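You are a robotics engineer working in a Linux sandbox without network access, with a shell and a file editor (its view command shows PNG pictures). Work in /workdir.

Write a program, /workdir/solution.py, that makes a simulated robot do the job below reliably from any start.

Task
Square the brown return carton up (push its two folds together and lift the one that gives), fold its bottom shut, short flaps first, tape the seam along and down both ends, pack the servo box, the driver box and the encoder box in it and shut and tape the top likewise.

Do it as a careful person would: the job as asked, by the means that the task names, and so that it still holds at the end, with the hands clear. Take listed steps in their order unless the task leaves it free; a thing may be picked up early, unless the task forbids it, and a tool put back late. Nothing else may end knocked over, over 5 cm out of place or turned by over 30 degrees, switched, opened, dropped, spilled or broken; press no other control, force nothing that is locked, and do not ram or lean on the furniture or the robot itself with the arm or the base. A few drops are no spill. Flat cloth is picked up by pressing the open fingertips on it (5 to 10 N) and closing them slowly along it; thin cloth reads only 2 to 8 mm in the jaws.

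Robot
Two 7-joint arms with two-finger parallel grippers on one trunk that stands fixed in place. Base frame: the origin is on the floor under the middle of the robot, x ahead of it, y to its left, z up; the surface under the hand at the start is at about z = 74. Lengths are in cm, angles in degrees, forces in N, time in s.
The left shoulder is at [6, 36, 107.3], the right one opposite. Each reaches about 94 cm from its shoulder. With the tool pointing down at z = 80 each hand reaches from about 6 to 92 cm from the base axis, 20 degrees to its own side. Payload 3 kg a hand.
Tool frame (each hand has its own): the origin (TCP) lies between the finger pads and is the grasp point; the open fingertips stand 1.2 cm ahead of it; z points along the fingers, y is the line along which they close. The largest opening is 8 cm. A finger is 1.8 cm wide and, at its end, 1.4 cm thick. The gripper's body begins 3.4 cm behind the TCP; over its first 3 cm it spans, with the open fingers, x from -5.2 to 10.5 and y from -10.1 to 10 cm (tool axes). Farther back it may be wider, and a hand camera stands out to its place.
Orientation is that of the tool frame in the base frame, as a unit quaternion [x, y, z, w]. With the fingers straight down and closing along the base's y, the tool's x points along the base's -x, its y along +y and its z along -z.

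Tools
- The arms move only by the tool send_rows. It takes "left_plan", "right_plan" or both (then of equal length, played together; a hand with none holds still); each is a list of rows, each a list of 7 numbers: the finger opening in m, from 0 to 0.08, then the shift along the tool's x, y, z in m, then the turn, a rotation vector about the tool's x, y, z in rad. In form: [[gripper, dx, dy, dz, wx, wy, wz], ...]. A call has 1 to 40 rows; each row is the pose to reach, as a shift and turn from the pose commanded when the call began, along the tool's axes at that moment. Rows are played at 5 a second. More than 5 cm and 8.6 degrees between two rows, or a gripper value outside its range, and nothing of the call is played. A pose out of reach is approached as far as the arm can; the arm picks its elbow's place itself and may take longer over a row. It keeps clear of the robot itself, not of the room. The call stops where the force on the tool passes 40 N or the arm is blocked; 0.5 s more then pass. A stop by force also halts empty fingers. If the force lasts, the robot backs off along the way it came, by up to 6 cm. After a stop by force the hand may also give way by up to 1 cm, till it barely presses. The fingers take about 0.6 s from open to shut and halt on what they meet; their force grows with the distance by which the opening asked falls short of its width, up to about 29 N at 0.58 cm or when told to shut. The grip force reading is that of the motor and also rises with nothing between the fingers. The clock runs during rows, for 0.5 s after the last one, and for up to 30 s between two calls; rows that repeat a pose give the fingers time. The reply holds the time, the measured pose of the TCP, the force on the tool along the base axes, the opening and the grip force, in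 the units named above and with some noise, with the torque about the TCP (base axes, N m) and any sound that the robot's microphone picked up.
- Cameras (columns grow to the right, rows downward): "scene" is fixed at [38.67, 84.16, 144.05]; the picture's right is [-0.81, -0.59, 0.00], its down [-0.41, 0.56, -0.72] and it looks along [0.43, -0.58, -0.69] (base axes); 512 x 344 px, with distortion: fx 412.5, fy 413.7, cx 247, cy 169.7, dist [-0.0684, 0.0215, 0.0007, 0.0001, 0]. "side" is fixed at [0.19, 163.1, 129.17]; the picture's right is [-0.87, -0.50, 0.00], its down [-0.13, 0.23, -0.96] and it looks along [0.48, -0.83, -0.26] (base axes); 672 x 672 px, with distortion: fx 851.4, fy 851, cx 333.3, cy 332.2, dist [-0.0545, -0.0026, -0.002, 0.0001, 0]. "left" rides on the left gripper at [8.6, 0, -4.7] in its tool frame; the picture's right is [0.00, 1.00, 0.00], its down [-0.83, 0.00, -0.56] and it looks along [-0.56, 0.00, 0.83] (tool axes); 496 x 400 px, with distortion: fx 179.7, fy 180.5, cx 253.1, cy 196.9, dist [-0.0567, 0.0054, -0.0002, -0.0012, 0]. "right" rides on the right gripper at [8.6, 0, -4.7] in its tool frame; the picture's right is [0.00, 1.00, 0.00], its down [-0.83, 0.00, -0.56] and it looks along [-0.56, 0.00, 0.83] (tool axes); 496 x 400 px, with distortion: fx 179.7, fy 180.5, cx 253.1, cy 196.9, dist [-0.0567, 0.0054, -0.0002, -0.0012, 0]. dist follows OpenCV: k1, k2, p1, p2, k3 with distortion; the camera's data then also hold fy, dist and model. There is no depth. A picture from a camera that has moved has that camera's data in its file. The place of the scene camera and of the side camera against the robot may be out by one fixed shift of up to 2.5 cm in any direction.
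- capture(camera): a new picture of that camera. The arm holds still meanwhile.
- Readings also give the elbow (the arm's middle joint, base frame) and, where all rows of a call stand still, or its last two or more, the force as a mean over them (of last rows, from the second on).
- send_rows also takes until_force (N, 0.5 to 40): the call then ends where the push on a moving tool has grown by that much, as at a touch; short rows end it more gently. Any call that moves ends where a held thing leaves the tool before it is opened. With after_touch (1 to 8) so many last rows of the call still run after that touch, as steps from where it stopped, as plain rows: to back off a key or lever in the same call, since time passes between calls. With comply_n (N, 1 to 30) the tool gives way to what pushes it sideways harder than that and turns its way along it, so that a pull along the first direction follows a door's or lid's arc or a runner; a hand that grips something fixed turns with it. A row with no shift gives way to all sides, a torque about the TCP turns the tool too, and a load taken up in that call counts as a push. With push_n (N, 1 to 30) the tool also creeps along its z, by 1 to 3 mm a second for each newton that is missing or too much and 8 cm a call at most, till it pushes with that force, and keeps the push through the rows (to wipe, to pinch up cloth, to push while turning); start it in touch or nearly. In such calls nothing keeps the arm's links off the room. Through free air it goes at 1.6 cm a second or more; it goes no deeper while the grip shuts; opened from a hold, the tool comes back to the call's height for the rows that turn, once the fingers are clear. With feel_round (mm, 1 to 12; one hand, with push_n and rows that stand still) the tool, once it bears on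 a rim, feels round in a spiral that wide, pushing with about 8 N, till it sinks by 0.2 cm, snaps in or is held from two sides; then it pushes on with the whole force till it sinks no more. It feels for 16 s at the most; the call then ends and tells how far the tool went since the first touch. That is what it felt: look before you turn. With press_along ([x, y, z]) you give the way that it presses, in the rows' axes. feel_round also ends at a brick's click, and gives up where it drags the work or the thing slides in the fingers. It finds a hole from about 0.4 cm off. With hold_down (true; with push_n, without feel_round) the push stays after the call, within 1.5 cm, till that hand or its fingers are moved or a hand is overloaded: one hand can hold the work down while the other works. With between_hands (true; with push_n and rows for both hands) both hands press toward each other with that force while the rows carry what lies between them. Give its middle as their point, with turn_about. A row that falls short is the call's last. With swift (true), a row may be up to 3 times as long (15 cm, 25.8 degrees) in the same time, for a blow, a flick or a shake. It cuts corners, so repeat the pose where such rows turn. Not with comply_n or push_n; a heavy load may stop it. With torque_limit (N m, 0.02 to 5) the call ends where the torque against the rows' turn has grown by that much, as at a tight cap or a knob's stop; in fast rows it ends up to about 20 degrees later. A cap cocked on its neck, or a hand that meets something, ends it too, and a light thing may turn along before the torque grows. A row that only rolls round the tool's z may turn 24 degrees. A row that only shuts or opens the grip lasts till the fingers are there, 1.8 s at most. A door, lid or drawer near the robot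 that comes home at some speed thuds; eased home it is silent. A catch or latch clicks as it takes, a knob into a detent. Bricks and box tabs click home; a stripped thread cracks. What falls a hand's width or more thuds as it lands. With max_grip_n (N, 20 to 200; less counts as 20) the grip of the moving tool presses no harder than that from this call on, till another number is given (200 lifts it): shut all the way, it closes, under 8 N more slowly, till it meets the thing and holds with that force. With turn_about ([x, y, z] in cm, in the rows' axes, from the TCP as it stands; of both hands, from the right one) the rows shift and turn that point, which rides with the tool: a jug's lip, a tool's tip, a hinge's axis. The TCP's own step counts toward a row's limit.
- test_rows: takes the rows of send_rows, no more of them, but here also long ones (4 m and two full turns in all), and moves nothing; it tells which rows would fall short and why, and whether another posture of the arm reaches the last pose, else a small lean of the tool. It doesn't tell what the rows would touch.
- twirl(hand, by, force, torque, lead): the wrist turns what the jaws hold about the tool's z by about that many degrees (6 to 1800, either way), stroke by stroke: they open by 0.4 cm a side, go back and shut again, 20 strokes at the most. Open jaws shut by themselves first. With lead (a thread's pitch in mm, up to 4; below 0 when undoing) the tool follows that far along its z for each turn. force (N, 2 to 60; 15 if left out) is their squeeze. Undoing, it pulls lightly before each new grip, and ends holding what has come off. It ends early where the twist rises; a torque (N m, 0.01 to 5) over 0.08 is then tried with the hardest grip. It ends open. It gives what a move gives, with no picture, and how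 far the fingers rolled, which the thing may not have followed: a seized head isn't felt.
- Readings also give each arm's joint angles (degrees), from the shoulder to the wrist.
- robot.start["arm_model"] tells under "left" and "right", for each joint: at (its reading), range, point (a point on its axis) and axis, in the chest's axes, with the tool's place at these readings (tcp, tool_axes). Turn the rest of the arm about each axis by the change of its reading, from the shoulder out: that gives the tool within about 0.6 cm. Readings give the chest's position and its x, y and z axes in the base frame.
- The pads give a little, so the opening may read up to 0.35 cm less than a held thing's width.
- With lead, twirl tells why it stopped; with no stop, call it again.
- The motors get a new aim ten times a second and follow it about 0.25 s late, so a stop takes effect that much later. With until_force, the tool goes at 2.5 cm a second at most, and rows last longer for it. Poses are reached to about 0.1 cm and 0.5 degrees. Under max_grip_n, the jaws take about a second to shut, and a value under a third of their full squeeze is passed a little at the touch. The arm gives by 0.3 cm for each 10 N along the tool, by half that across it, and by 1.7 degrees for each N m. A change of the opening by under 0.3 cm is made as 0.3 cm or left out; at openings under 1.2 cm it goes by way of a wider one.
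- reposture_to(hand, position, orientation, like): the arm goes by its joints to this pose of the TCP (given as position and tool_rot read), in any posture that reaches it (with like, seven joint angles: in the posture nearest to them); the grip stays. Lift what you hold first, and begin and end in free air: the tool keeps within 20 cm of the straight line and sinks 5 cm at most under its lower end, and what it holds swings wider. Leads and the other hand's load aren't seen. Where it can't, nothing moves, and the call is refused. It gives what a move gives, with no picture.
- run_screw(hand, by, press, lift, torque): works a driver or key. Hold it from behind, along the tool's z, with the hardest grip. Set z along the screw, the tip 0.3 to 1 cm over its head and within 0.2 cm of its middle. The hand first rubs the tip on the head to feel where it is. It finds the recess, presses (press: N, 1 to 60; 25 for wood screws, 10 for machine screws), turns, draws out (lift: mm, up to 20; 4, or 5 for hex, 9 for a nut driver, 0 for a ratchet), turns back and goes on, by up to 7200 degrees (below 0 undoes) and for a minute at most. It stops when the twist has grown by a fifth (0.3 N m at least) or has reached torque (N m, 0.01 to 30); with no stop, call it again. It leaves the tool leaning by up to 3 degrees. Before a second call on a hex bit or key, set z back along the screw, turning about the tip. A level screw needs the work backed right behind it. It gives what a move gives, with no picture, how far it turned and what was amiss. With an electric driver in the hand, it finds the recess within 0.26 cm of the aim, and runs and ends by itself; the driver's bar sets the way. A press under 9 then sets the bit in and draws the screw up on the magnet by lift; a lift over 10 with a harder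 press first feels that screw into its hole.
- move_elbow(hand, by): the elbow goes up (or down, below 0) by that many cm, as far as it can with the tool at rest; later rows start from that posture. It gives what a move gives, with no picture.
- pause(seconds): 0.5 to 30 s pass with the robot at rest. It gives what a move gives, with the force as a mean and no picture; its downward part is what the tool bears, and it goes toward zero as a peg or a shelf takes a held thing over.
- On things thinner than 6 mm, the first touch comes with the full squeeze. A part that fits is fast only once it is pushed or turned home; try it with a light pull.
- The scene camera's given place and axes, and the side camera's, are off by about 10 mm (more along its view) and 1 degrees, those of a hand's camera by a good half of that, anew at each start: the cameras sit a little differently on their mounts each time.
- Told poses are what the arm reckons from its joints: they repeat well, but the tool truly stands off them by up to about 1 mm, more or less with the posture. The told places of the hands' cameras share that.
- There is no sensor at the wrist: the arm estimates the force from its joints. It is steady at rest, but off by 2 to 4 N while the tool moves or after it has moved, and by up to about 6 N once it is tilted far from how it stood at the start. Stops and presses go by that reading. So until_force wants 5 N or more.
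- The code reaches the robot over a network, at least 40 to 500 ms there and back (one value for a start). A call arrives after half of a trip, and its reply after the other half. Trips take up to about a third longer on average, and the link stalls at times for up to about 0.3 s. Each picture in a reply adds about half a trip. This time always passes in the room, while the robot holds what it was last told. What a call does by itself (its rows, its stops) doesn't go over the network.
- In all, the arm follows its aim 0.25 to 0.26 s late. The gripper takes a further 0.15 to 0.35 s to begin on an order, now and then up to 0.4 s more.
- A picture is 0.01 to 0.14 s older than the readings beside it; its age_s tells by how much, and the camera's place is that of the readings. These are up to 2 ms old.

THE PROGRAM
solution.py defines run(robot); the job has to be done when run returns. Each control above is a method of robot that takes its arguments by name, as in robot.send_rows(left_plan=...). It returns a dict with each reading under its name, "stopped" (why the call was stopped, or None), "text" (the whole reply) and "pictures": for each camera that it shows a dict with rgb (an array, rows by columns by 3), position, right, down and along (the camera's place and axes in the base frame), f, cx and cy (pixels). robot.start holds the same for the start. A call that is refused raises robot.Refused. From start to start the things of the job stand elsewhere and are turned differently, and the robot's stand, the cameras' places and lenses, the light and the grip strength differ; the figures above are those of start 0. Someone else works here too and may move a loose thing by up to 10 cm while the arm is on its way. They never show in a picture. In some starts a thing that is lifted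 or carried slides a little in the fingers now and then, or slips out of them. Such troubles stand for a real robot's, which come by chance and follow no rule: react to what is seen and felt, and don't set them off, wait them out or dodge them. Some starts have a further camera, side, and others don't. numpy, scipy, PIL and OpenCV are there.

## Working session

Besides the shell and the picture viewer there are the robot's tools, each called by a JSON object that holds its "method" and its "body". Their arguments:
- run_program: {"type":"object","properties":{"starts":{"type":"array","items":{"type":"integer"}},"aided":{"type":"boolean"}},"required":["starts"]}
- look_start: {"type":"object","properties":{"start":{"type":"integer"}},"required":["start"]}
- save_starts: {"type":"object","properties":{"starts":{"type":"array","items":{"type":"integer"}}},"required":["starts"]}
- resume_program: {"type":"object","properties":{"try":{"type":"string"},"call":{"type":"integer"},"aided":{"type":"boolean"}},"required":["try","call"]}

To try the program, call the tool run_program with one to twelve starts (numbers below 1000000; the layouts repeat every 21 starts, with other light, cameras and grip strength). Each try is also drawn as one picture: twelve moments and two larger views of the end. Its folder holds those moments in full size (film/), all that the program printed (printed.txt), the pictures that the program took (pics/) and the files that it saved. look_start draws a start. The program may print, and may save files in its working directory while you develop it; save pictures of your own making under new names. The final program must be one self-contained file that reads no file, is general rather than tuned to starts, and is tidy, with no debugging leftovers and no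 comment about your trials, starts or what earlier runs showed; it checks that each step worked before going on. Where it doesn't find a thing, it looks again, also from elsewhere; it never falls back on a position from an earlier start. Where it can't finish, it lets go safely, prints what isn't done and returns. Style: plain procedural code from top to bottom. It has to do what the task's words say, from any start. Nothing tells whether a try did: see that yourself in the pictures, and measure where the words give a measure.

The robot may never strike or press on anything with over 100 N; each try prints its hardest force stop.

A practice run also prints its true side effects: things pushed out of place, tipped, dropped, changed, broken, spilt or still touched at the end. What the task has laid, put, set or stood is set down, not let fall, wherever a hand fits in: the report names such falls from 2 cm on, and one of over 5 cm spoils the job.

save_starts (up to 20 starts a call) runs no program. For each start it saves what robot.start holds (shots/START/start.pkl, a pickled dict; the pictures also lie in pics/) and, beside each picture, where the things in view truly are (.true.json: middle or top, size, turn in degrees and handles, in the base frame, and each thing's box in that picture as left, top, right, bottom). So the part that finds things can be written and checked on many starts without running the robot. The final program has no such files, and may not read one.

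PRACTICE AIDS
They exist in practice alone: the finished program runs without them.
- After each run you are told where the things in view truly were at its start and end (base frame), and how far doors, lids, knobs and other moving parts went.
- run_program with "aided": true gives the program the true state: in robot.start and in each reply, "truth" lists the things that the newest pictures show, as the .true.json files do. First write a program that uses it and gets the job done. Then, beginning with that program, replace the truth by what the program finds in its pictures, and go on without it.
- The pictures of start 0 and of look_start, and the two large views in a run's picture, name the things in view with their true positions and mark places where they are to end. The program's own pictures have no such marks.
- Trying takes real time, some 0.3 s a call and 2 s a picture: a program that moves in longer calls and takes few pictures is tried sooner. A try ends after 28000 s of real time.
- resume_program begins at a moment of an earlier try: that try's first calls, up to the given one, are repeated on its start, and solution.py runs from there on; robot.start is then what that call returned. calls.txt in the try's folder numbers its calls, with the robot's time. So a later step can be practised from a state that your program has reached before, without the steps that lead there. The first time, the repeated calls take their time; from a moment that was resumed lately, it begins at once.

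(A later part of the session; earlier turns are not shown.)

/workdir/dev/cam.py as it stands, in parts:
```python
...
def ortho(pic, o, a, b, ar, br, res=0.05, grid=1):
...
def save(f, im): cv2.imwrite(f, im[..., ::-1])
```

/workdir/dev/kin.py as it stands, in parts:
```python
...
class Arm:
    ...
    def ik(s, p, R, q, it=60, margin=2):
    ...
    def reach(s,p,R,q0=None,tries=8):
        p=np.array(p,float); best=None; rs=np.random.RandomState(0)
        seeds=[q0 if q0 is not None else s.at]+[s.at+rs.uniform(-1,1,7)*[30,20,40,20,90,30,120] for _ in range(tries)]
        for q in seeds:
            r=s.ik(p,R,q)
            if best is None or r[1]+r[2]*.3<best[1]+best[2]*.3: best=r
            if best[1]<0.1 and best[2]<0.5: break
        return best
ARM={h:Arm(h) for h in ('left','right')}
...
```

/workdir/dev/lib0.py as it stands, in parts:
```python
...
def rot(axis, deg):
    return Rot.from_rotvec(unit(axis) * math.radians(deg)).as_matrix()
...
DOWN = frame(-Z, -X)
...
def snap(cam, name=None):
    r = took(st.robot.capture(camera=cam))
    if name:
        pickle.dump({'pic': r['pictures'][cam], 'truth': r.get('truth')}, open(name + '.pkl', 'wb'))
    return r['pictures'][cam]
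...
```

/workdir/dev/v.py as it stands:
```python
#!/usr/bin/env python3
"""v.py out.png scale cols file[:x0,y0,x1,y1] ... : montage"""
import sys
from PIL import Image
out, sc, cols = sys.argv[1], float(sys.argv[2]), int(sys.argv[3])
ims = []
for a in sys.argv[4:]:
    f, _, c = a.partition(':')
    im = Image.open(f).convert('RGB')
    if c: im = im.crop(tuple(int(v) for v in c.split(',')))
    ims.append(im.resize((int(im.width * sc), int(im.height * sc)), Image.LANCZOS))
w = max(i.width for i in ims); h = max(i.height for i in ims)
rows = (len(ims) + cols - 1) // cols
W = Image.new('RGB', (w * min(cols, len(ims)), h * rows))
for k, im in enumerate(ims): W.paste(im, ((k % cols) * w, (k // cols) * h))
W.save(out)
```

```bash
cd /workdir/dev; for f in e6 e7 e9 e11 e14 e15 e16 e17 e18 e20 e22 e23; do echo "#### $f"; cat $f.py; done
```

```text
#### e6
def run(robot):
    init(robot)
    c = T('brown return carton'); C = np.array(c['centre']); yaw = c['yaw']
    e = rot(Z, yaw) @ X
    P = C + 7 * e
    R = rot(Z, yaw + 90) @ DOWN
    go('right', [50, -10, 100])
    go('left', [P[0], P[1], 80], R)
    go('left', [P[0], P[1], 75], until_force=6)
    z = meas('left')[0][2]
    go('left', [P[0], P[1], z - 0.4]); show('pressed')
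    go('left', [67, 26, z - 0.4], DOWN, step=1.5); cstate('drag')
    go('left', [67, 26, 85]); snap('scene'); cstate()
    c = T('brown return carton'); C = np.array(c['centre']); yaw = c['yaw']
    e = rot(Z, yaw) @ X
    RL = tilt(yaw, 22, -e); RR = tilt(yaw + 180, 20, -e)
    L0 = C - 12.5 * e; R0 = C + 26.5 * e
    L0[2] = R0[2] = 74.5
    st.grip['left'] = st.grip['right'] = 4
    go2(tipat(L0 + 8 * Z, RL), tipat(R0 + 8 * Z, RR))
    go2(tipat(L0, RL), tipat(R0, RR), step=2); show('down'); cstate()
    for d in np.arange(1, 2.6, 0.15):
        go2(tipat(L0 + d * e, RL), tipat(R0 - d * e, RR)); cstate('in %.2f' % d)
        if st.last['stopped'] or abs(st.last['left_force'][1]) > 10: break
    snap('side'); snap('right')
    Lp = L0 + d * e; Rp = R0 - d * e
    for th in [4, 7, 10, 15, 20, 30, 40, 50, 60, 70]:
        a = math.radians(th)
        go2(tipat(Lp + e * 14 * (1 - math.cos(a)), RL), tipat(Rp + Z * 14 * (math.sin(a) - 0.035), RR), step=1); cstate('th %d' % th)
        if st.last['stopped']: break
        if th in (20, 70): snap('side'); snap('right')
    go2((st.cmd['left'][0] - 3 * e, RL), (st.cmd['right'][0] + 5 * e + 2 * Z, RR), step=1); cstate('released')
    took(robot.pause(seconds=5)); cstate('5s'); snap('side')
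#### e7
def gs(tag):
    g = T('red tape gun'); r = st.last; H = 'right'
    c, hd = gun_true_rel(H) if g else (0, 0)
    u = unit(c - hd) if g else 0
    print(tag, 'F', r[H + '_force'], 'M', r[H + '_moment'], 'op', r[H + '_opening'], 'c', c, 'h', hd, '')
def run(robot):
    init(robot)
    H = 'right'
    g = T('red tape gun'); yaw = g['yaw']; Rg = rot(Z, yaw); P = np.array(g['centre']) + Rg @ np.array([-4.3, -1.8, 0])
    R = Rg @ tilt(0, 14, -X)
    go2(([64, 42, 100], DOWN), (P + 10 * Z, R)); 
    go(H, P, grip=5, step=2); show()
    go(H, grip=0); go(H); gs('gripped')
    go(H, P + 3 * Z, step=0.5); gs('lift3')
    go(H, P + [-5, 0, 18], step=2); gs('lift'); snap('side'); gs('lift')
    g = T('red tape gun'); print(g)
    p, R = meas(H)
    Rg = rot(Z, g['yaw']) @ rot(Y, g['tilt'])
    st.gun_rel = (R.T @ (np.array(g['centre']) - p), R.T @ Rg)
    s = rot(Z, 135) @ X
    A = np.array([75, 14, 76.4])
    # the left hand presses the carton down
    RL = tilt(-90, 20, Y)
    go('left', *tipat([74, 42, 80], RL)); go('left', *tipat([74, 42, 74.8], RL), step=1); show('press')
    go(H, *gun_tool(A + 12 * Z, s, 70)); gs('70')
    go(H, *gun_tool(A + 3 * Z, s, 10)); gs('10')
    c, hd = gun_true_rel(H); sw = math.degrees(math.atan2(c[2] - hd[2], hd[0] - c[0])); print('swivel', sw)
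    Rg = rot(Y, sw) @ np.column_stack([-X, Y, -Z]); st.gun_rel = (c, Rg)
    go(H, *gun_tool(A + 1 * Z, s, 10)); gs('10')
    F0 = np.array(took(robot.pause(seconds=1))[H + '_force']); M0 = np.array(st.last[H + '_moment'])
    def df(tag):
        r = took(robot.pause(seconds=0.6)); F = np.array(r[H + '_force']) - F0; M = np.array(r[H + '_moment']) - M0
        c, hd = gun_true_rel(H)
        print(tag, 'Fs %.1f Fw %.1f Fz %.1f Mw %.2f' % (F @ s, F @ np.cross(Z, s), F[2], M @ np.cross(Z, s)), 'op', r[H + '_opening'], c, hd, [k for k in r if 'sound' in k or 'heard' in k]); return F
    for dz in np.arange(0.4, -2.5, -0.2):
        go(H, *gun_tool(A + dz * Z, s, 10))
        if df('dz %.1f' % dz)[2] > 5: break
    snap('side')
    for d in (1, 2, 3, 4, 8, 12):
        go(H, *gun_tool(A + dz * Z + d * s, s, 10), step=0.5); df('d %.1f' % d)
    snap('side'); snap('scene')
    last = 10
    for lam in (0, -10, -20, -25, -30, -35, -38):
        play({H: [gun_tool(A + dz * Z + d * s, s, l) for l in np.linspace(last, lam, 5)[1:]]}); df('lam %d' % lam); last = lam
        if st.last['stopped']: break
    snap('side')
    for k in range(8):
        go(H, st.cmd[H][0] + 0.6 * Z, step=0.3); df('up%d' % k)
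        if k == 2: snap('side')
    snap('side'); snap('left'); snap('scene')
#### e9
def wall():
    for n in ('left wall', 'right wall'):
        if T(n): return T(n)['now']
    if T('back wall'): return 180 - T('back wall')['now']
def edge_pose(P, e, sgn, a):
    yaw = math.degrees(math.atan2(e[1], e[0]))
    R = tilt(yaw if sgn > 0 else yaw + 180, a, -e)
    side = R[:, 0] * (-1 if sgn > 0 else 1)
    return tipat(P - 0.9 * side, R)
def run(robot):
    init(robot); snap('scene')
    c = T('brown return carton'); C = np.array(c['centre']); yaw = c['yaw']
    e = rot(Z, yaw) @ X
    A0 = C - 10 * e; A0[2] = 74.36
    def poses(th, gap=0.0):
        phi = np.interp(th, [85, 100, 135], [0, 8, 22])
        t, f = math.radians(th), math.radians(phi)
        B = A0 + 34 * e * 0 + e * np.interp(th, [0, 90], [34, 34])
        dA = -20 * math.cos(f) * e + 20 * math.sin(f) * Z
        dB = 14 * math.cos(t - f) * e + 14 * math.sin(t - f) * Z
        K = A0 + 34 * e - dB * [1, 1, 0] if th <= 60 else A0 + (34 - 7) * e
        aL = np.interp(th, [2, 10, 25, 75, 100, 135], [10, 10, 22, 26, 42, 62]); aR = np.interp(th, [2, 40, 100], [20, 22, 42])
        d = unit(dB - dA)
        return edge_pose(K + dA - gap * d + np.interp(th, [30, 90], [0, 0.8]) * Z * (1 - phi / 22), e, 1, aL), edge_pose(K + dB + gap * d, e, -1, aR)
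    st.grip['left'] = st.grip['right'] = 4
    L, R = poses(2, 1.0)
    go2((L[0] + 8 * Z, L[1]), (R[0] + 8 * Z, R[1])); go2(L, R, step=2)
    go2(*poses(2, -0.4), step=0.3); cstate('in')
    L, R = poses(2, -0.65); go2(L, (R[0] + 1.0 * Z, R[1]), step=0.3); cstate('up')
    for g in (-0.8, -0.9, -1.0, -1.1, -1.2, -1.3):
        L, R = poses(2, g); go2(L, (R[0] + 1.2 * Z, R[1]), step=0.3); cstate('up %.1f' % g)
        if wall() > 4: break
    else: return
    def sweep(a, b):
        ths = np.linspace(a, b, int(abs(b - a) / 3) + 2)[1:]
        P = [poses(t, np.interp(t, [10, 40, 90], [-0.9, -0.6, -0.3])) for t in ths]
        play({'left': [p[0] for p in P], 'right': [p[1] for p in P]}); cstate('th %d' % b)
        return st.last['stopped']
    if sweep(8, 40) or sweep(40, 60) or sweep(60, 88): return
    sweep(88, 60); sweep(60, 25)
    sweep(25, 88); took(robot.pause(seconds=20)); cstate('held'); sweep(88, 60); sweep(60, 25)
    sweep(25, 88); sweep(88, 110); snap('side'); sweep(110, 88); sweep(88, 70); sweep(70, 40)
    sweep(40, 88); sweep(88, 110); sweep(110, 135); snap('side'); sweep(135, 110); sweep(110, 88); sweep(88, 70); sweep(70, 50); snap('side')
#### e11
def run(robot):
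    init(robot); snap('scene'); st.grip['left'] = st.grip['right'] = 4
    C = np.array([67.3, 22.1, 74.2]); a = rot(Z, -1) @ Y
    G = C - a * 1.0; G[2] = 84
    turn_over(G, a, 10.37, np.array([71, 24, 74 + 11.6]), -45, 45, gam=8, F=8)
    snap('side'); snap('scene'); snap('left'); took(robot.pause(seconds=0.5)); cstate('end'); show()
#### e14
def run(robot):
    init(robot); snap('side'); st.grip['left'] = st.grip['right'] = 8
    M = np.array([68.3, 24.1, 89.8]); a = rot(Z, -2) @ Y; b = np.cross(Z, a)
    def P(phi, off=0): return [pusher(M + 10 * a, a, phi, np.interp(phi, [120, 170], [20, 3]), b, off=off), pusher(M - 10 * a, -a, phi, np.interp(phi, [120, 170], [20, 3]), b, off=off)]
    def sweep(p, q):
        play2([P(f) for f in np.linspace(p, q, int(abs(q - p) / 6) + 2)]); cstate('phi %d' % q); return st.last['stopped']
    go2(*P(75)); sweep(75, 143)
    for k in range(3): took(robot.pause(seconds=20)); cstate('hold')
    sweep(143, 70)
    took(robot.pause(seconds=20)); cstate('free')
    for k in range(3): sweep(70, 143); sweep(143, 70)
    sweep(70, 160); sweep(160, 70); sweep(70, 175); snap('side'); sweep(175, 70)
#### e15
def run(robot):
    init(robot); snap('side'); st.grip['left'] = st.grip['right'] = 8
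    go2(*up([st.cmd['left'], st.cmd['right']], 13)); st.grip['right'] = 0
    M = np.array([68.3, 24.15, 90.2]); a = rot(Z, -1) @ Y; b = np.cross(a, Z)
    RL = tilt(-91, 30, Y); sd = 4.7 * np.sign(-RL[:, 1] @ X); RR = tilt(35, 45, -X)
    def P(phi, off=0): return [on_flap(M + 7 * b, b, phi, RL, 4.8, sd, off), on_flap(M - 7 * b, -b, phi, RR, 5.2, 0, off)]
    go2(*up(P(0, 4), 8)); show(); go2(*P(0, 2)); show()
    def sweep(p, q):
        play2([P(f) for f in np.linspace(p, q, int(abs(q - p) / 5) + 2)]); cstate('phi %d' % q); return st.last['stopped']
    for p, q in [(0, 15), (15, 22), (22, 30), (30, 37), (37, 45), (45, 60), (60, 75), (75, 90), (90, 97)]:
        if sweep(p, q): break
    snap('side'); show()
    if q > 60: sweep(q, 60); sweep(60, 30)
    go2(*up(P(min(q - 20, 30), 2), 12)); cstate('up'); snap('left'); snap('side'); cstate('up')
#### e16
def run(robot):
    init(robot); snap('side'); snap('scene'); snap('side')
    for t in st.last['truth']: print(t)
    M = np.array([67.6, 23.1, 90.6]); a = rot(Z, 103) @ X
    H = 'right'
    Rg = rot(Z, 3); P = np.array([82.2, -1.8, 76.9]) + Rg @ np.array([-4.3, -1.8, 0]); R = Rg @ tilt(0, 14, -X)
    go(H, [58, -2, 108]); st.grip[H] = 5
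    go(H, P + 12 * Z, R); go(H, P, step=2); go(H, grip=0); go(H); go(H, P + 3 * Z, step=0.5); go(H, [70, -20, 100], step=2); show()
    def hold(M, a, dz): return tipat(M + 7 * a + dz * Z, tilt(yaw_of(-a), 30, a))
    go('left', *hold(M, a, 14), grip=8); go('left', *hold(M, a, 6)); cstate()
    for dz in (3, 2, 1, 0.6, 0.3, 0.1):
        go('left', *hold(M, a, dz), step=0.6); cstate('dz %.1f' % dz)
    snap('side')
    M2 = np.array([68, 8, 90.6])
    for k in range(4):
        play({'left': [hold(M + (M2 - M) * u, rot(Z, 55 * u) @ a, dz) for u in np.linspace(k / 4, (k + 1) / 4, 7)[1:]]}); cstate('drag')
    snap('side'); snap('scene'); show()
#### e17
def run(robot):
    init(robot); st.grip['right'] = 0; H = 'right'; snap('side'); gun_from_truth()
    C = np.array([68.0, 7.5, 90.6]); s = rot(Z, 155) @ X; w = np.cross(Z, s)
    go('left', st.cmd['left'][0] - 0.5 * Z, step=0.3); cstate('press')
    go(H, *gun_tool(C - 15 * s + 6 * Z - 6 * w * -1, s, 30)); show()
    go(H, *gun_tool(C - 14 * s + 3 * Z, s, -15)); show(); snap('side'); gun_from_truth()
    go(H, *gun_tool(C - 13 * s - 4.5 * Z, s, -20)); show(); snap('side'); snap('right')
    F0 = np.array(took(robot.pause(seconds=1))[H + '_force'])
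    def df(tag):
        F = Fv(H) - F0; cstate('%s Fs %.1f Fw %.1f Fz %.1f op %.2f' % (tag, F @ s, F @ w, F[2], st.last['right_opening'])); return F
    for d in np.arange(12.2, 9.5, -0.3):
        go(H, *gun_tool(C - d * s - 4.5 * Z, s, -20))
        if -df('d %.1f' % d) @ s > 4: break
    snap('side'); snap('right')
    for z in (-3.5, -2.5, -1.5, -0.5):
        go(H, *gun_tool(C - d * s + z * Z, s, -20), step=0.5); df('z %.1f' % z)
    snap('side'); snap('right')
    r = 0.9
    for t in (30, 60, 90):
        go(H, *gun_tool(C - (d - r) * s - 0.2 * Z + r * (-s * math.cos(math.radians(t)) + Z * math.sin(math.radians(t))), s, -20 + t / 6), step=0.5); df('t %d' % t)
    for x in (8, 6, 4):
        go(H, *gun_tool(C - x * s + 0.7 * Z, s, -5), step=0.5); df('x %.1f' % x)
    snap('side'); snap('right'); snap('scene'); snap('left'); show()
#### e18
def run(robot):
    init(robot); st.grip['right'] = 0; st.grip['left'] = 8; H = 'right'
    c = np.array([-4.01, 1.66, 1.1]); st.gun_rel = (c, rot(Y, 14.9) @ np.column_stack([-X, Y, -Z]))
    C = np.array([68.0, 7.5, 90.6]); s = rot(Z, 155) @ X; w = np.cross(Z, s)
    F0 = np.array([-0.4, -1.0, -2.5])
    def df(tag):
        F = Fv(H) - F0; M = np.array(st.last['right_moment']); cstate('%s Fs %.1f Fw %.1f Fz %.1f Mw %.2f op %.2f' % (tag, F @ s, F @ w, F[2], M @ w, st.last['right_opening'])); return F
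    def mv(x, z, lam, step=0.6):
        go(H, *gun_tool(C + x * s + z * Z, s, lam), step=step, turn=4); return df('x %.1f z %.1f l %d' % (x, z, lam))
    mv(-11.1, 0, -20); mv(-11.1, 1.0, -20); mv(-10.8, 1.9, -15); mv(-9.3, 1.9, -10); snap('side')
    for z in np.arange(1.7, 0.3, -0.2):
        if mv(-9.3, z, -10)[2] > 3.5: break
    for x in (-8, -6, -4): mv(x, z, -10)
    snap('side'); snap('scene'); gun_from_truth()
    # the left hand changes to the side
    go('left', st.cmd['left'][0] + 3 * Z + 1 * s, step=1); cstate('left up'); snap('scene'); cstate('left up')
    RL = tilt(yaw_of(w), 40, -w); PL = C - 5.7 * w + 0.6 * Z
    go('left', st.cmd['left'][0] + 4 * Z - 10 * w); go('left', *tipat(PL + 4 * Z - 2 * w, RL)); go('left', *tipat(PL + Z, RL)); show()
    f0 = Fv('left')
    for dz in np.arange(0.2, -1.5, -0.2):
        go('left', *tipat(PL + dz * Z, RL)); cstate('L %.1f' % dz)
        if (Fv('left') - f0)[2] > 14: break
    snap('side'); snap('left')
    for x, l in ((-2, -5), (0, 0), (3, 10), (6, 20), (9, 30)): mv(x, z, l)
    snap('side'); snap('scene'); snap('left'); show()
#### e20
def run(robot):
    init(robot); st.grip['right'] = 0; st.grip['left'] = 8; H = 'right'
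    c = np.array([-4.1, 1.7, 1.12]); st.gun_rel = (c, rot(Y, 14.6) @ np.column_stack([-X, Y, -Z]))
    C0 = np.array([67.9, 7.6, 90.6]); C = np.array([69.0, 3.0, 90.6]); s = rot(Z, 168) @ X; w = np.cross(Z, s)
    go(H, st.cmd[H][0] + 4 * Z, step=1)
    pl, Rl = st.cmd['left']; pl = pl - 0.15 * Z
    play({'left': [(C0 + (C - C0) * u + rot(Z, 13 * u) @ (pl - C0), rot(Z, 13 * u) @ Rl) for u in np.linspace(0, 1, 8)]}); snap('side'); cstate('moved'); print(T('inside top'))
    go(H, *gun_tool(C - 6 * s + 3 * Z, s, 10)); go(H, *gun_tool(C - 6 * s + 2.2 * Z, s, 10)); F0 = Fv(H); show()
    def df(tag):
        F = Fv(H) - F0; M = np.array(st.last['right_moment']); cstate('%s Fs %.1f Fw %.1f Fz %.1f Mw %.2f op %.2f' % (tag, F @ s, F @ w, F[2], M @ w, st.last['right_opening'])); return F
    def mv(x, z, lam, step=0.6):
        go(H, *gun_tool(C + x * s + z * Z, s, lam), step=step, turn=4); return df('x %.1f z %.1f l %d' % (x, z, lam))
    for z in np.arange(1.7, 0.3, -0.15):
        if mv(-6, z, 10)[2] > 7: break
    for x in (-4, -2, 0, 3, 6, 9, 10.2): mv(x, z, 10)
    snap('side')
    mv(11, 1.6, 15); mv(12.3, 1.0, 58); mv(12.3, -0.8, 58); show(); F0 = Fv(H)
    for x in np.arange(12, 10, -0.25):
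        if mv(x, -0.8, 58) @ s > 4.5: break
    for z in (-2, -3, -4, -5, -6, -7): mv(x, z, 58)
    snap('side'); show()
    for l in (52, 47, 43, 40, 37): mv(x, z, l)
    snap('side')
    for k in range(1, 8): mv(x + 2 * k, z, l, step=1)
    snap('side'); snap('scene'); show()
#### e22
def run(robot):
    init(robot); st.grip['right'] = 0; st.grip['left'] = 8; H = 'right'
    C = np.array([69.2, 3.1, 90.6]); s = rot(Z, 168) @ X; w = np.cross(Z, s)
    R = frame(-Z, -w)
    go('left', C + 12 * Z, R); show(); go('left', *tipat(C + 0.5 * Z, R), step=2); go('left', *tipat(C - 0.65 * Z, R), step=0.3); cstate('press')
    C2 = np.array([70, 26, 89.95])
    play({'left': [tipat(C - 0.65 * Z + (C2 - C + 0.65 * Z) * u, rot(Z, 102 * u) @ R) for u in np.linspace(0, 1, 25)]}); cstate('turned'); show()
    go('left', st.cmd['left'][0] + 12 * Z); snap('side'); snap('scene')
    look('left', C2 + [0, 24, 6], C2 + [0, 10, -3], -Y)
#### e23
def run(robot):
    init(robot); st.grip['right'] = 0; st.grip['left'] = 8; H = 'right'
    c = np.array([-4.1, 1.7, 1.12]); st.gun_rel = (c, rot(Y, 14.6) @ np.column_stack([-X, Y, -Z]))
    C = np.array([69.3, 3.0, 90.6]); s = rot(Z, 168) @ X; w = np.cross(Z, s)
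    F0 = np.array([-1, -1.4, -1]); st.at = np.array([10.4, 0.6, 10.])
    def df(tag):
        F = Fv(H) - F0; M = np.array(st.last['right_moment']); print('%s Fs %.1f Fw %.1f Fz %.1f Mw %.2f op %.2f' % (tag, F @ s, F @ w, F[2], M @ w, st.last['right_opening']), st.last['right_joint angles']); return F
    def mv(x, z, lam, step=0.6):
        b = np.array([x, z, lam]); n = int(max(np.hypot(*(b - st.at)[:2]) / step, abs(lam - st.at[2]) / 5)) + 1
        play({H: [gun_tool(C + q[0] * s + q[1] * Z, s, q[2]) for q in np.linspace(st.at, b, n + 1)[1:]]}); st.at = b
        return df('x %.1f z %.1f l %d' % (x, z, lam))
    mv(11.5, 1.6, 10); mv(12.2, 1, 58); mv(12.2, -1.3, 58); F0 = Fv(H)
    for x in np.arange(11.8, 10, -0.25):
        if mv(x, -1.3, 58) @ s > 5: break
    mv(x - 0.2, -1.3, 58)
    for l in (62, 66, 70, 75, 80): mv(x, -1.3, l)
    mv(x, -3.3, 80); mv(x, -3.3, 90); mv(x, -5.5, 90); mv(x, -7.5, 90); snap('side')
    for k in range(1, 10): mv(x + k, -7.5, 90)
```

View /workdir/start0/pics/000_scene.png

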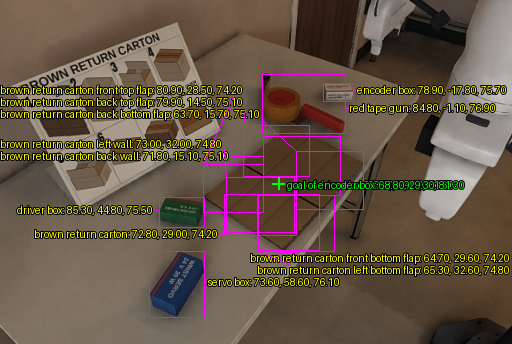

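```bash
cd /workdir/dev; python3 -c "
import pickle, numpy as np
L=pickle.load(open('layouts.pkl','rb'))
print(type(L), len(L))
k=list(L)[0] if isinstance(L,dict) else 0
print(L[k])
"; ls ../shots/0 ../shots/0/pics; cat ../runs/035_start6/printed.txt | tail -30
```

```text
<class 'dict'> 21
{'brown return carton': {'name': 'brown return carton', 'centre': [72.8, 29.0, 74.2], 'size': [20.0, 9.1, 0.4], 'yaw': -94.0, 'tilt': 0, 'foot_top_z': [74.0, 74.3]}, 'servo box': {'name': 'servo box', 'centre': [73.6, 58.6, 76.1], 'size': [10.5, 5.2, 4.2], 'yaw': 101.0, 'tilt': 0, 'foot_top_z': [74.0, 78.2], 'box': [295, 232, 335, 259]}, 'brown return carton inside': {'name': 'brown return carton inside', 'top': [68.8, 29.3, 81.3], 'size': [18.8, 12.8], 'yaw': -94.0}, 'driver box': {'name': 'driver box', 'centre': [85.3, 44.8, 75.5], 'size': [8.5, 4.6, 3.0], 'yaw': 25.0, 'tilt': 0, 'foot_top_z': [74.0, 77.0], 'box': [256, 255, 278, 280]}, 'encoder box': {'name': 'encoder box', 'centre': [78.9, -17.8, 75.7], 'size': [8.0, 5.0, 3.4], 'yaw': -143.0, 'tilt': 0, 'foot_top_z': [74.0, 77.4], 'box': [60, 242, 97, 269]}, 'brown return carton right bottom flap': {'name': 'brown return carton right bottom flap', 'centre': [63.8, 12.6, 74.4], 'handles': [[61.3, 15.0, 74.3]], 'moves': 'turns', 'axis': [0.07, 1.0, -0.03], 'pivot': [67.4, 12.4, 74.4], 'now': -0.0, 'shut_open': [90.0, 0.0]}, 'brown return carton back bottom flap': {'name': 'brown return carton back bottom flap', 'centre': [63.7, 15.7, 75.1], 'handles': [[60.7, 12.6, 75.1]], 'moves': 'turns', 'axis': [-0.07, -1.0, 0.0], 'pivot': [67.2, 15.4, 75.1], 'now': 0.0, 'shut_open': [90.0, 0.0], 'box': [125, 207, 200, 231]}, 'brown return carton back wall': {'name': 'brown return carton back wall', 'centre': [71.8, 15.1, 75.1], 'moves': 'turns',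 'axis': [-1.0, 0.07, 0.0], 'pivot': [71.1, 5.1, 74.9], 'now': 178.0, 'shut_open': [90.0, 0.0], 'box': [131, 227, 204, 252]}, 'brown return carton back top flap': {'name': 'brown return carton back top flap', 'centre': [79.9, 14.5, 75.1], 'handles': [[82.6, 14.3, 75.1]], 'moves': 'turns', 'axis': [0.07, 1.0, 0.0], 'pivot': [76.3, 14.8, 75.1], 'now': 0.0, 'shut_open': [90.0, 0.0], 'box': [142, 249, 206, 266]}, 'red tape gun': {'name': 'red tape gun', 'centre': [84.8, -1.1, 76.9], 'size': [30.7, 12.5, 5.8], 'yaw': -6.0, 'tilt': 0, 'foot_top_z': [74.0, 79.8], 'handles': [[75.3, -1.9, 76.9]], 'box': [104, 235, 141, 284]}, 'brown return carton front bottom flap': {'name': 'brown return carton front bottom flap', 'centre': [64.7, 29.6, 74.2], 'handles': [[62.2, 33.0, 74.2]], 'moves': 'turns', 'axis': [0.07, 1.0, 0.0], 'pivot': [68.2, 29.4, 74.2], 'now': 0.0, 'shut_open': [90.0, 0.0], 'box': [179, 208, 250, 230]}, 'brown return carton left bottom flap': {'name': 'brown return carton left bottom flap', 'centre': [65.3, 32.6, 74.8], 'handles': [[62.4, 30.6, 74.9]], 'moves': 'turns', 'axis': [-0.07, -1.0, 0.03], 'pivot': [68.8, 32.3, 74.8], 'now': 0.0, 'shut_open': [90.0, 0.0], 'box': [200, 212, 250, 233]}, 'brown return carton left wall': {'name': 'brown return carton left wall', 'centre': [73.0, 32.0, 74.8], 'moves': 'turns', 'axis': [-1.0, 0.07, 0.0], 'pivot': [72.5, 25.1, 74.9], 'now': 2.0, 'shut_open': [90.0, 0.0], 'box': [201, 232, 250, 252]}, 'brown return carton front top flap': {'name': 'brown return carton front top flap', 'centre': [80.9, 28.5, 74.2], 'handles': [[83.6, 28.3, 74.2]], 'moves': 'turns', 'axis': [-0.07, -1.0, 0.0], 'pivot': [77.3, 28.7, 74.2], 'now': 0.0, 'shut_open': [90.0, 0.0]}}
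../shots/0:
pics
start.pkl

../shots/0/pics:
000_left.json
000_left.png
000_left.true.json
000_right.json
000_right.png
000_right.true.json
000_scene.json
000_scene.png
000_scene.true.json
000_side.json
000_side.png
000_side.true.json
 bbf=90 fbf=90 lbf=90 lw=91 | FL [1.1, -1.7, -1.0] FR [-2.2, -4.2, -1.9]
```

```bash
cd /workdir/dev; cat > plotlay.py <<'E'
import pickle, numpy as np, cv2, math
L=pickle.load(open('layouts.pkl','rb'))
S=3.2
def px(p): return (int((85-p[1])*S), int((105-p[0])*S))
tiles=[]
for k in range(21):
    im=np.full((int(60*S),int(125*S),3),235,np.uint8)
    for x in range(50,101,10): cv2.line(im,px((x,85)),px((x,-40)),(205,205,205))
    for y in range(-40,81,10): cv2.line(im,px((105,y)),px((45,y)),(205,205,205) if y else (150,150,150))
    def rect(c,s,yaw,col,off=0):
        a=math.radians(yaw); e=np.array([math.cos(a),math.sin(a)]); f=np.array([-e[1],e[0]]); c=np.array(c[:2])+off*e
        P=[c+i*s[0]/2*e+j*s[1]/2*f for i,j in ((1,1),(1,-1),(-1,-1),(-1,1))]
        cv2.fillPoly(im,[np.array([px(p) for p in P])],col)
    t=L[k]
    c=t.get('brown return carton')
    if c: rect(c['centre'],(34,23.2),c['yaw'],(70,110,160),7)
    for n,col in (('servo box',(200,80,30)),('driver box',(40,140,40)),('encoder box',(160,160,255)),('red tape gun',(20,20,200))):
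        if n in t: rect(t[n]['centre'],t[n]['size'],t[n]['yaw'],col)
    cv2.putText(im,str(k),(3,14),0,.5,(0,0,0))
    cv2.rectangle(im,(0,0),(im.shape[1]-1,im.shape[0]-1),(0,0,0))
    tiles.append(im)
    print(k,*['%s %s %d'%(n.split()[-2][:4],t[n]['centre'][:2],t[n]['yaw']) for n in ('brown return carton','red tape gun','servo box','driver box','encoder box') if n in t],sep=' | ')
cv2.imwrite('../view/lay.png',np.vstack([np.hstack(tiles[i:i+3]) for i in range(0,21,3)]))
E
python3 plotlay.py
```

```text
0 | retu [72.8, 29.0] -94 | tape [84.8, -1.1] -6 | serv [73.6, 58.6] 101 | driv [85.3, 44.8] 25 | enco [78.9, -17.8] -143
1 | retu [70.4, 29.5] -63 | tape [78.5, -5.7] -2 | serv [86.6, 49.8] -163 | driv [71.5, 61.8] -99 | enco [79.6, -26.6] -167
2 | retu [74.2, 39.1] -84 | tape [75.2, 2.4] 2 | serv [74.1, 72.5] 40 | driv [78.6, 60.9] -18 | enco [62.2, -16.1] 139
3 | retu [76.3, 31.4] -100 | tape [76.4, -4.1] 18 | serv [84.7, 63.9] -99 | driv [65.4, 50.8] 36 | enco [81.5, -23.2] -162
4 | retu [66.5, 30.1] -84 | tape [75.8, -3.3] -4 | serv [68.6, 54.4] 173 | driv [85.1, 47.5] 121 | enco [73.4, -17.2] -152
5 | retu [66.5, 33.2] -82 | tape [72.0, 3.8] 1 | serv [66.8, 55.7] 105 | driv [72.5, 69.2] 136 | enco [76.5, -14.9] 79
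6 | retu [73.8, 34.0] -99 | tape [82.2, -1.8] 3 | serv [65.6, 67.5] 174 | driv [84.7, 67.3] -116 | enco [74.3, -18.6] 60
7 | retu [73.1, 33.3] -113 | tape [72.2, -3.5] -1 | serv [63.8, 52.3] 94 | driv [78.9, 62.4] 155 | enco [80.3, -22.4] -132
8 | retu [73.6, 28.4] -85 | tape [77.8, -3.0] -13 | serv [75.4, 51.1] -178 | driv [82.7, 69.5] -10 | enco [69.9, -24.6] -20
9 | retu [70.8, 41.8] -88 | tape [72.3, 4.1] -10 | serv [69.0, 61.0] -105 | driv [69.5, 71.5] 174 | enco [67.8, -16.4] -87
10 | retu [65.0, 32.2] -67 | tape [78.8, -2.1] 8 | serv [68.6, 51.1] -60 | driv [80.0, 57.3] -145 | enco [81.4, -21.1] -47
11 | retu [72.3, 36.0] -90 | tape [75.2, 2.4] 2 | serv [75.7, 68.7] -180 | driv [67.7, 57.2] -73 | enco [64.7, -14.8] -165
12 | retu [70.3, 35.0] -80 | tape [76.9, 0.1] 12 | serv [67.3, 52.8] -96 | driv [88.2, 55.9] 1 | enco [63.0, -19.5] -36
13 | retu [72.4, 36.8] -90 | tape [78.9, 4.1] 2 | serv [77.0, 56.5] 119 | driv [72.5, 72.7] 87 | enco [76.8, -21.0] -41
14 | retu [74.4, 26.5] -102 | serv [82.9, 61.6] 24 | driv [77.1, 45.1] 27 | enco [81.8, -26.1] -163
15 | retu [72.3, 36.0] -90 | tape [75.2, 2.4] 2 | serv [62.4, 60.4] -167 | driv [81.2, 57.5] 130 | enco [63.4, -12.8] -80
16 | retu [75.5, 30.0] -121 | tape [76.6, 0.0] 3 | serv [69.2, 50.2] -92 | driv [85.0, 48.6] -164 | enco [64.6, -15.6] -53
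17 | retu [70.8, 38.4] -112 | tape [74.4, 5.4] 3 | serv [61.6, 70.7] 102 | driv [83.3, 67.5] 32 | enco [63.0, -22.4] -22
18 | retu [72.3, 36.0] -90 | tape [75.2, 2.4] 2 | serv [71.1, 73.2] -125 | driv [70.1, 57.4] 20 | enco [64.6, -15.7] -48
19 | retu [65.7, 34.4] -72 | tape [71.7, 1.5] -1 | serv [61.9, 66.1] -133 | driv [83.2, 45.7] -131 | enco [65.7, -16.8] 45
20 | retu [76.1, 34.1] 141 | serv [76.7, 67.6] 133 | driv [62.9, 64.1] -41 | enco [61.4, -13.4] -143
```

View /workdir/view/lay.png

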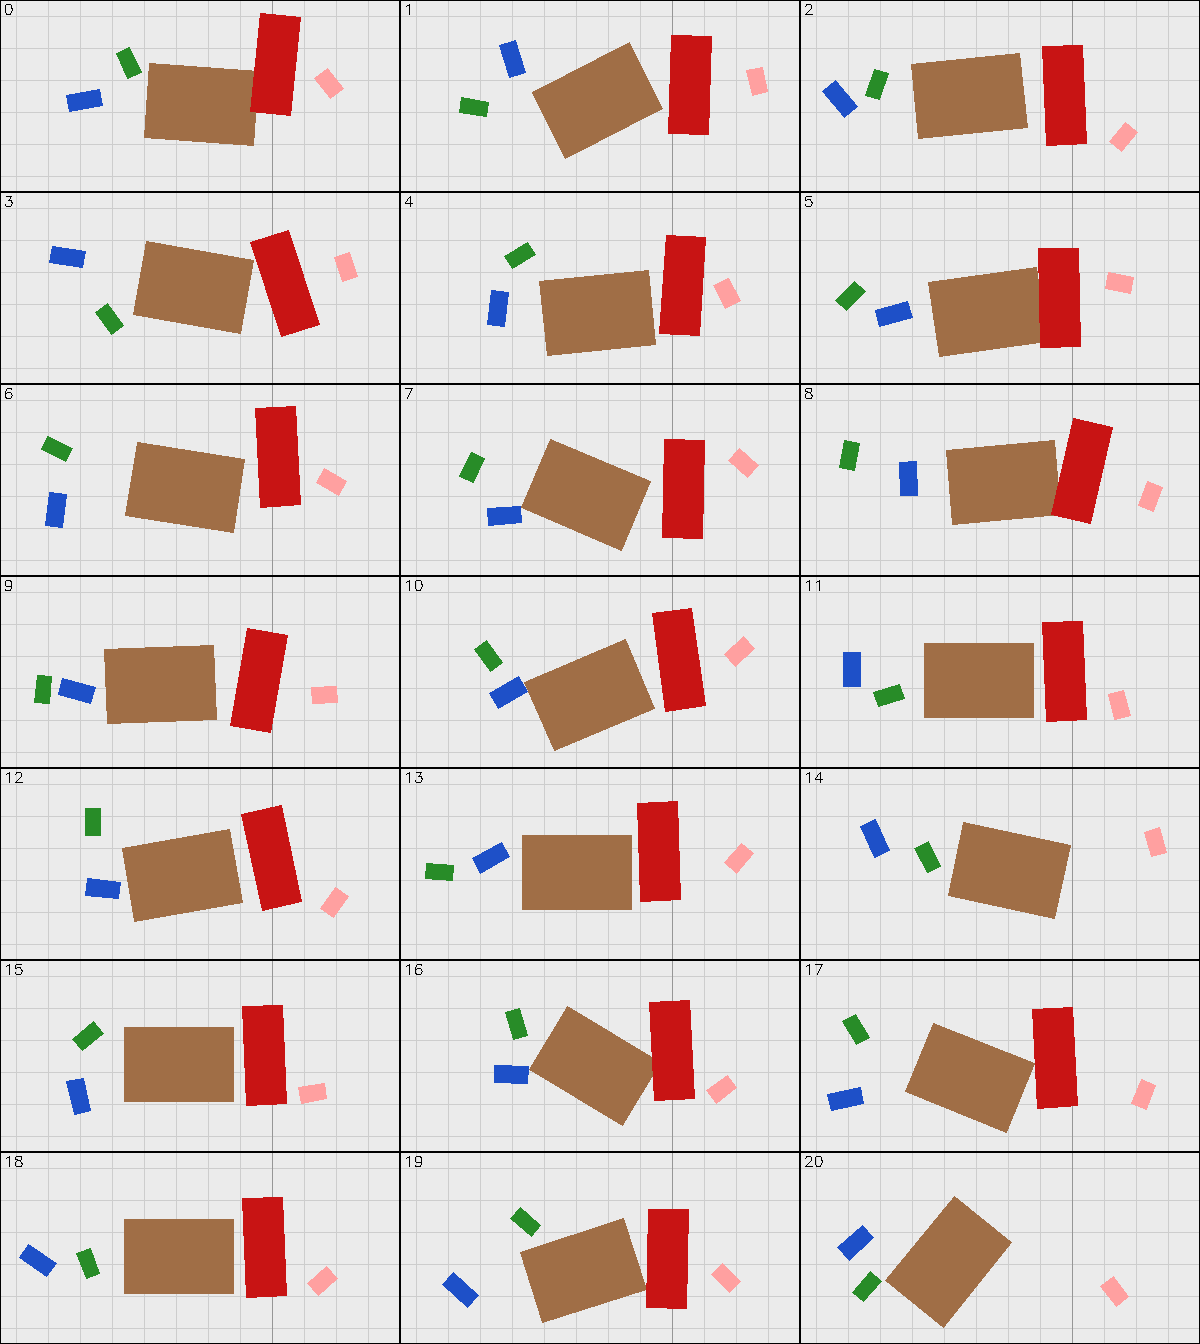

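```bash
cd /workdir/dev; cat > t.py <<'E'
from cam import *
L=pickle.load(open('layouts.pkl','rb'))
print({t.get('foot_top_z',[0])[0] for k in L for t in L[k].values()})
tiles=[]
for k in range(21):
    s=pickle.load(open('../shots/%d/start.pkl'%k,'rb'))
    im=ortho(s['pictures']['scene'],np.array([0,0,74.]),np.array([0,-1.,0]),np.array([1.,0,0]),(-95,45),(45,120),res=0.33,grid=20)
    cv2.putText(im,str(k),(3,34),0,.7,(255,0,0),2); tiles.append(im)
save('../view/a.png',np.vstack([np.hstack(tiles[i:i+3]) for i in range(0,21,3)]))
E
python3 t.py
```

```text
{0, 74.0}
```

View /workdir/view/a.png

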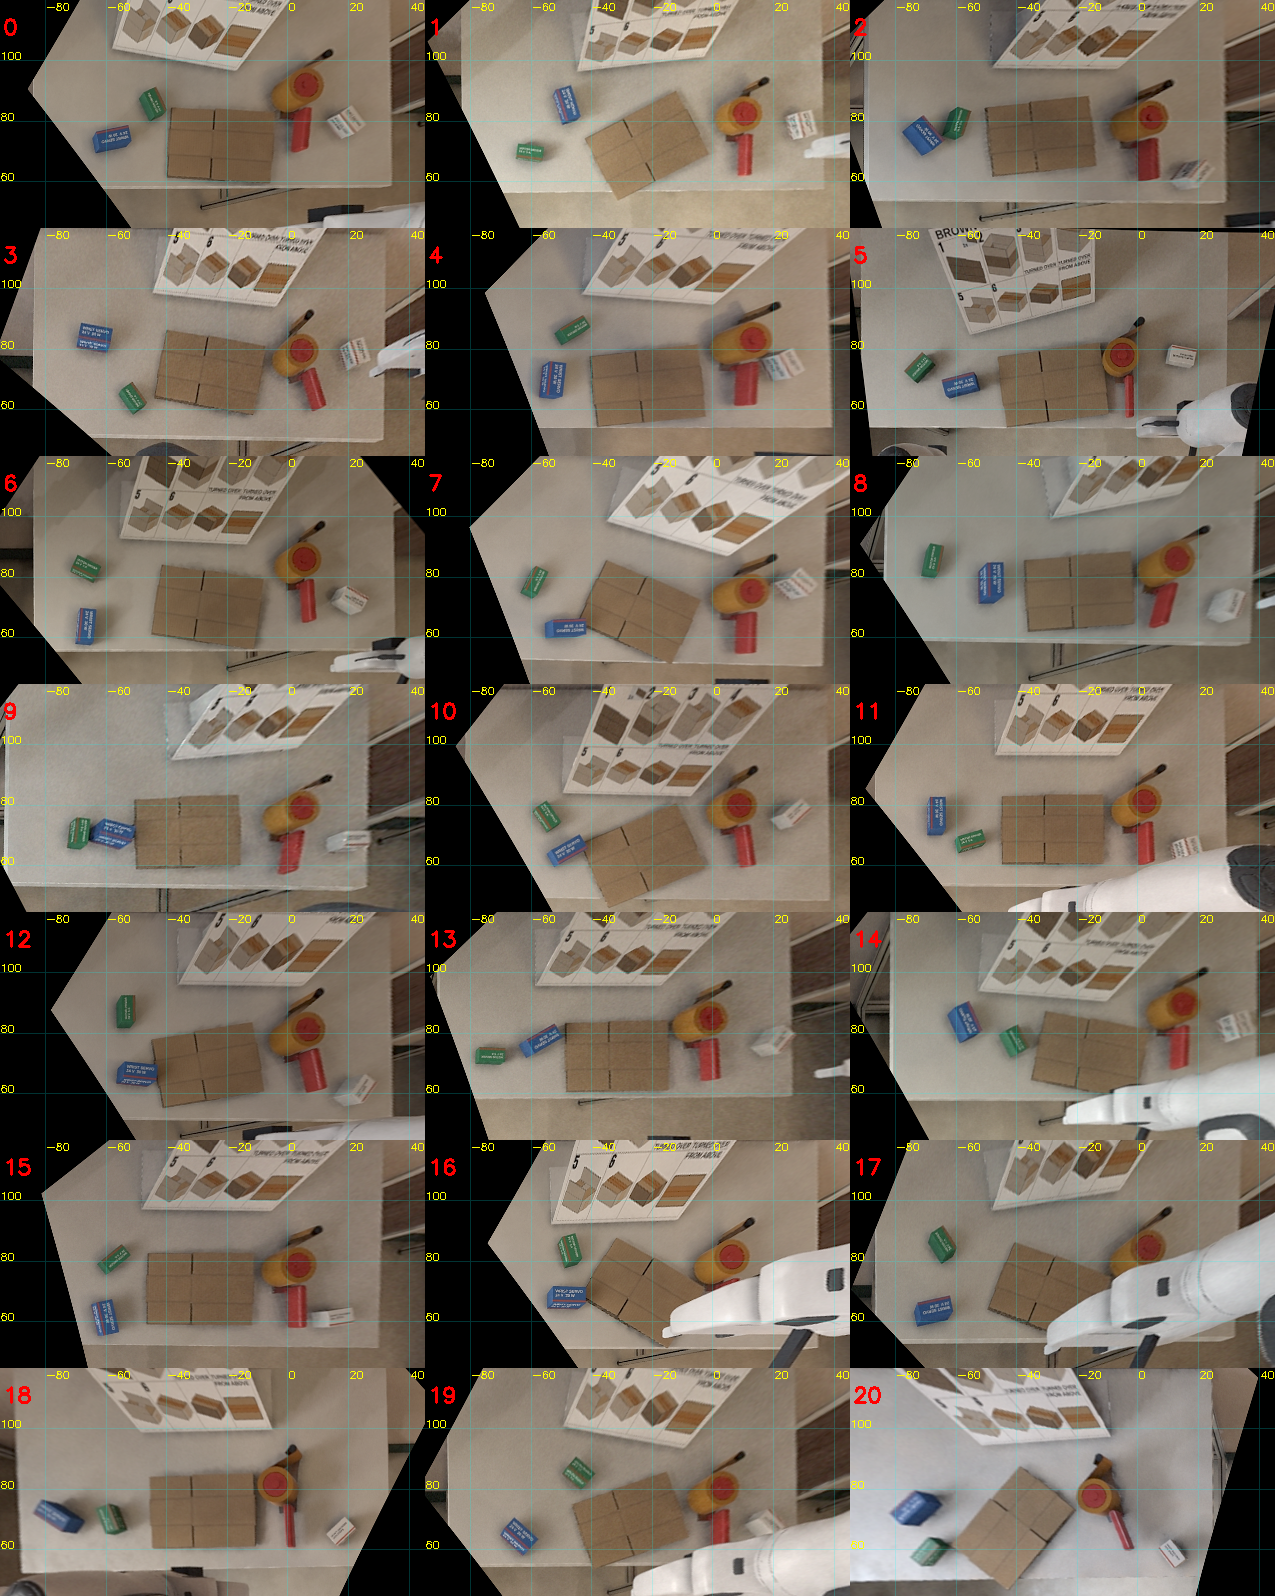

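```bash
cd /workdir
cd dev; python3 v.py ../view/a.png 0.9 2 ../shots/7/pics/000_side.png:0,130,672,480 ../shots/10/pics/000_side.png:0,130,672,480 ../shots/10/pics/000_right.png ../shots/20/pics/000_right.png
cat > t.py <<'E'
exec(open('kin.py').read())
for h,p in (('left',[66,18,90]),('left',[70,65,80]),('right',[64,12,90]),('right',[70,-20,80])):
    for sg in (1,-1):
        q=ARM[h].reach(np.array(p,float),DOWN)[0]; out=[]
        for s in range(0,260,10):
            q,e,a=ARM[h].ik(np.array(p,float),rot(Z,sg*s)@DOWN,q,it=20)
            if s%30==0: out.append('%d:%d%s'%(sg*s,q[6],'!' if e+a>1 else ''))
        print(h,p,*out)
E
python3 t.py
```

```text
left [66, 18, 90] 0:18 30:45 60:69 90:87 120:102 150:117! 180:117! 210:117! 240:117!
left [66, 18, 90] 0:18 -30:-10 -60:-40 -90:-70 -120:-100 -150:-129 -180:-155 -210:-175 -240:-190
left [70, 65, 80] 0:-25 30:2 60:30 90:56 120:77 150:99 180:117! 210:117! 240:117!
left [70, 65, 80] 0:-25 -30:-52 -60:-80 -90:-109 -120:-136 -150:-160 -180:-180 -210:-205 -240:-207!
right [64, 12, 90] 0:38 30:10 60:-18 90:-48 120:-77 150:-107 180:-136 210:-162 240:-184
right [64, 12, 90] 0:38 -30:64 -60:86 -90:108 -120:117! -150:117! -180:117! -210:117! -240:117!
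right [70, -20, 80] 0:13 30:-13 60:-41 90:-70 120:-99 150:-127 180:-151 210:-171 240:-193
right [70, -20, 80] 0:13 -30:38 -60:61 -90:80 -120:101 -150:117! -180:117! -210:117! -240:117!
```

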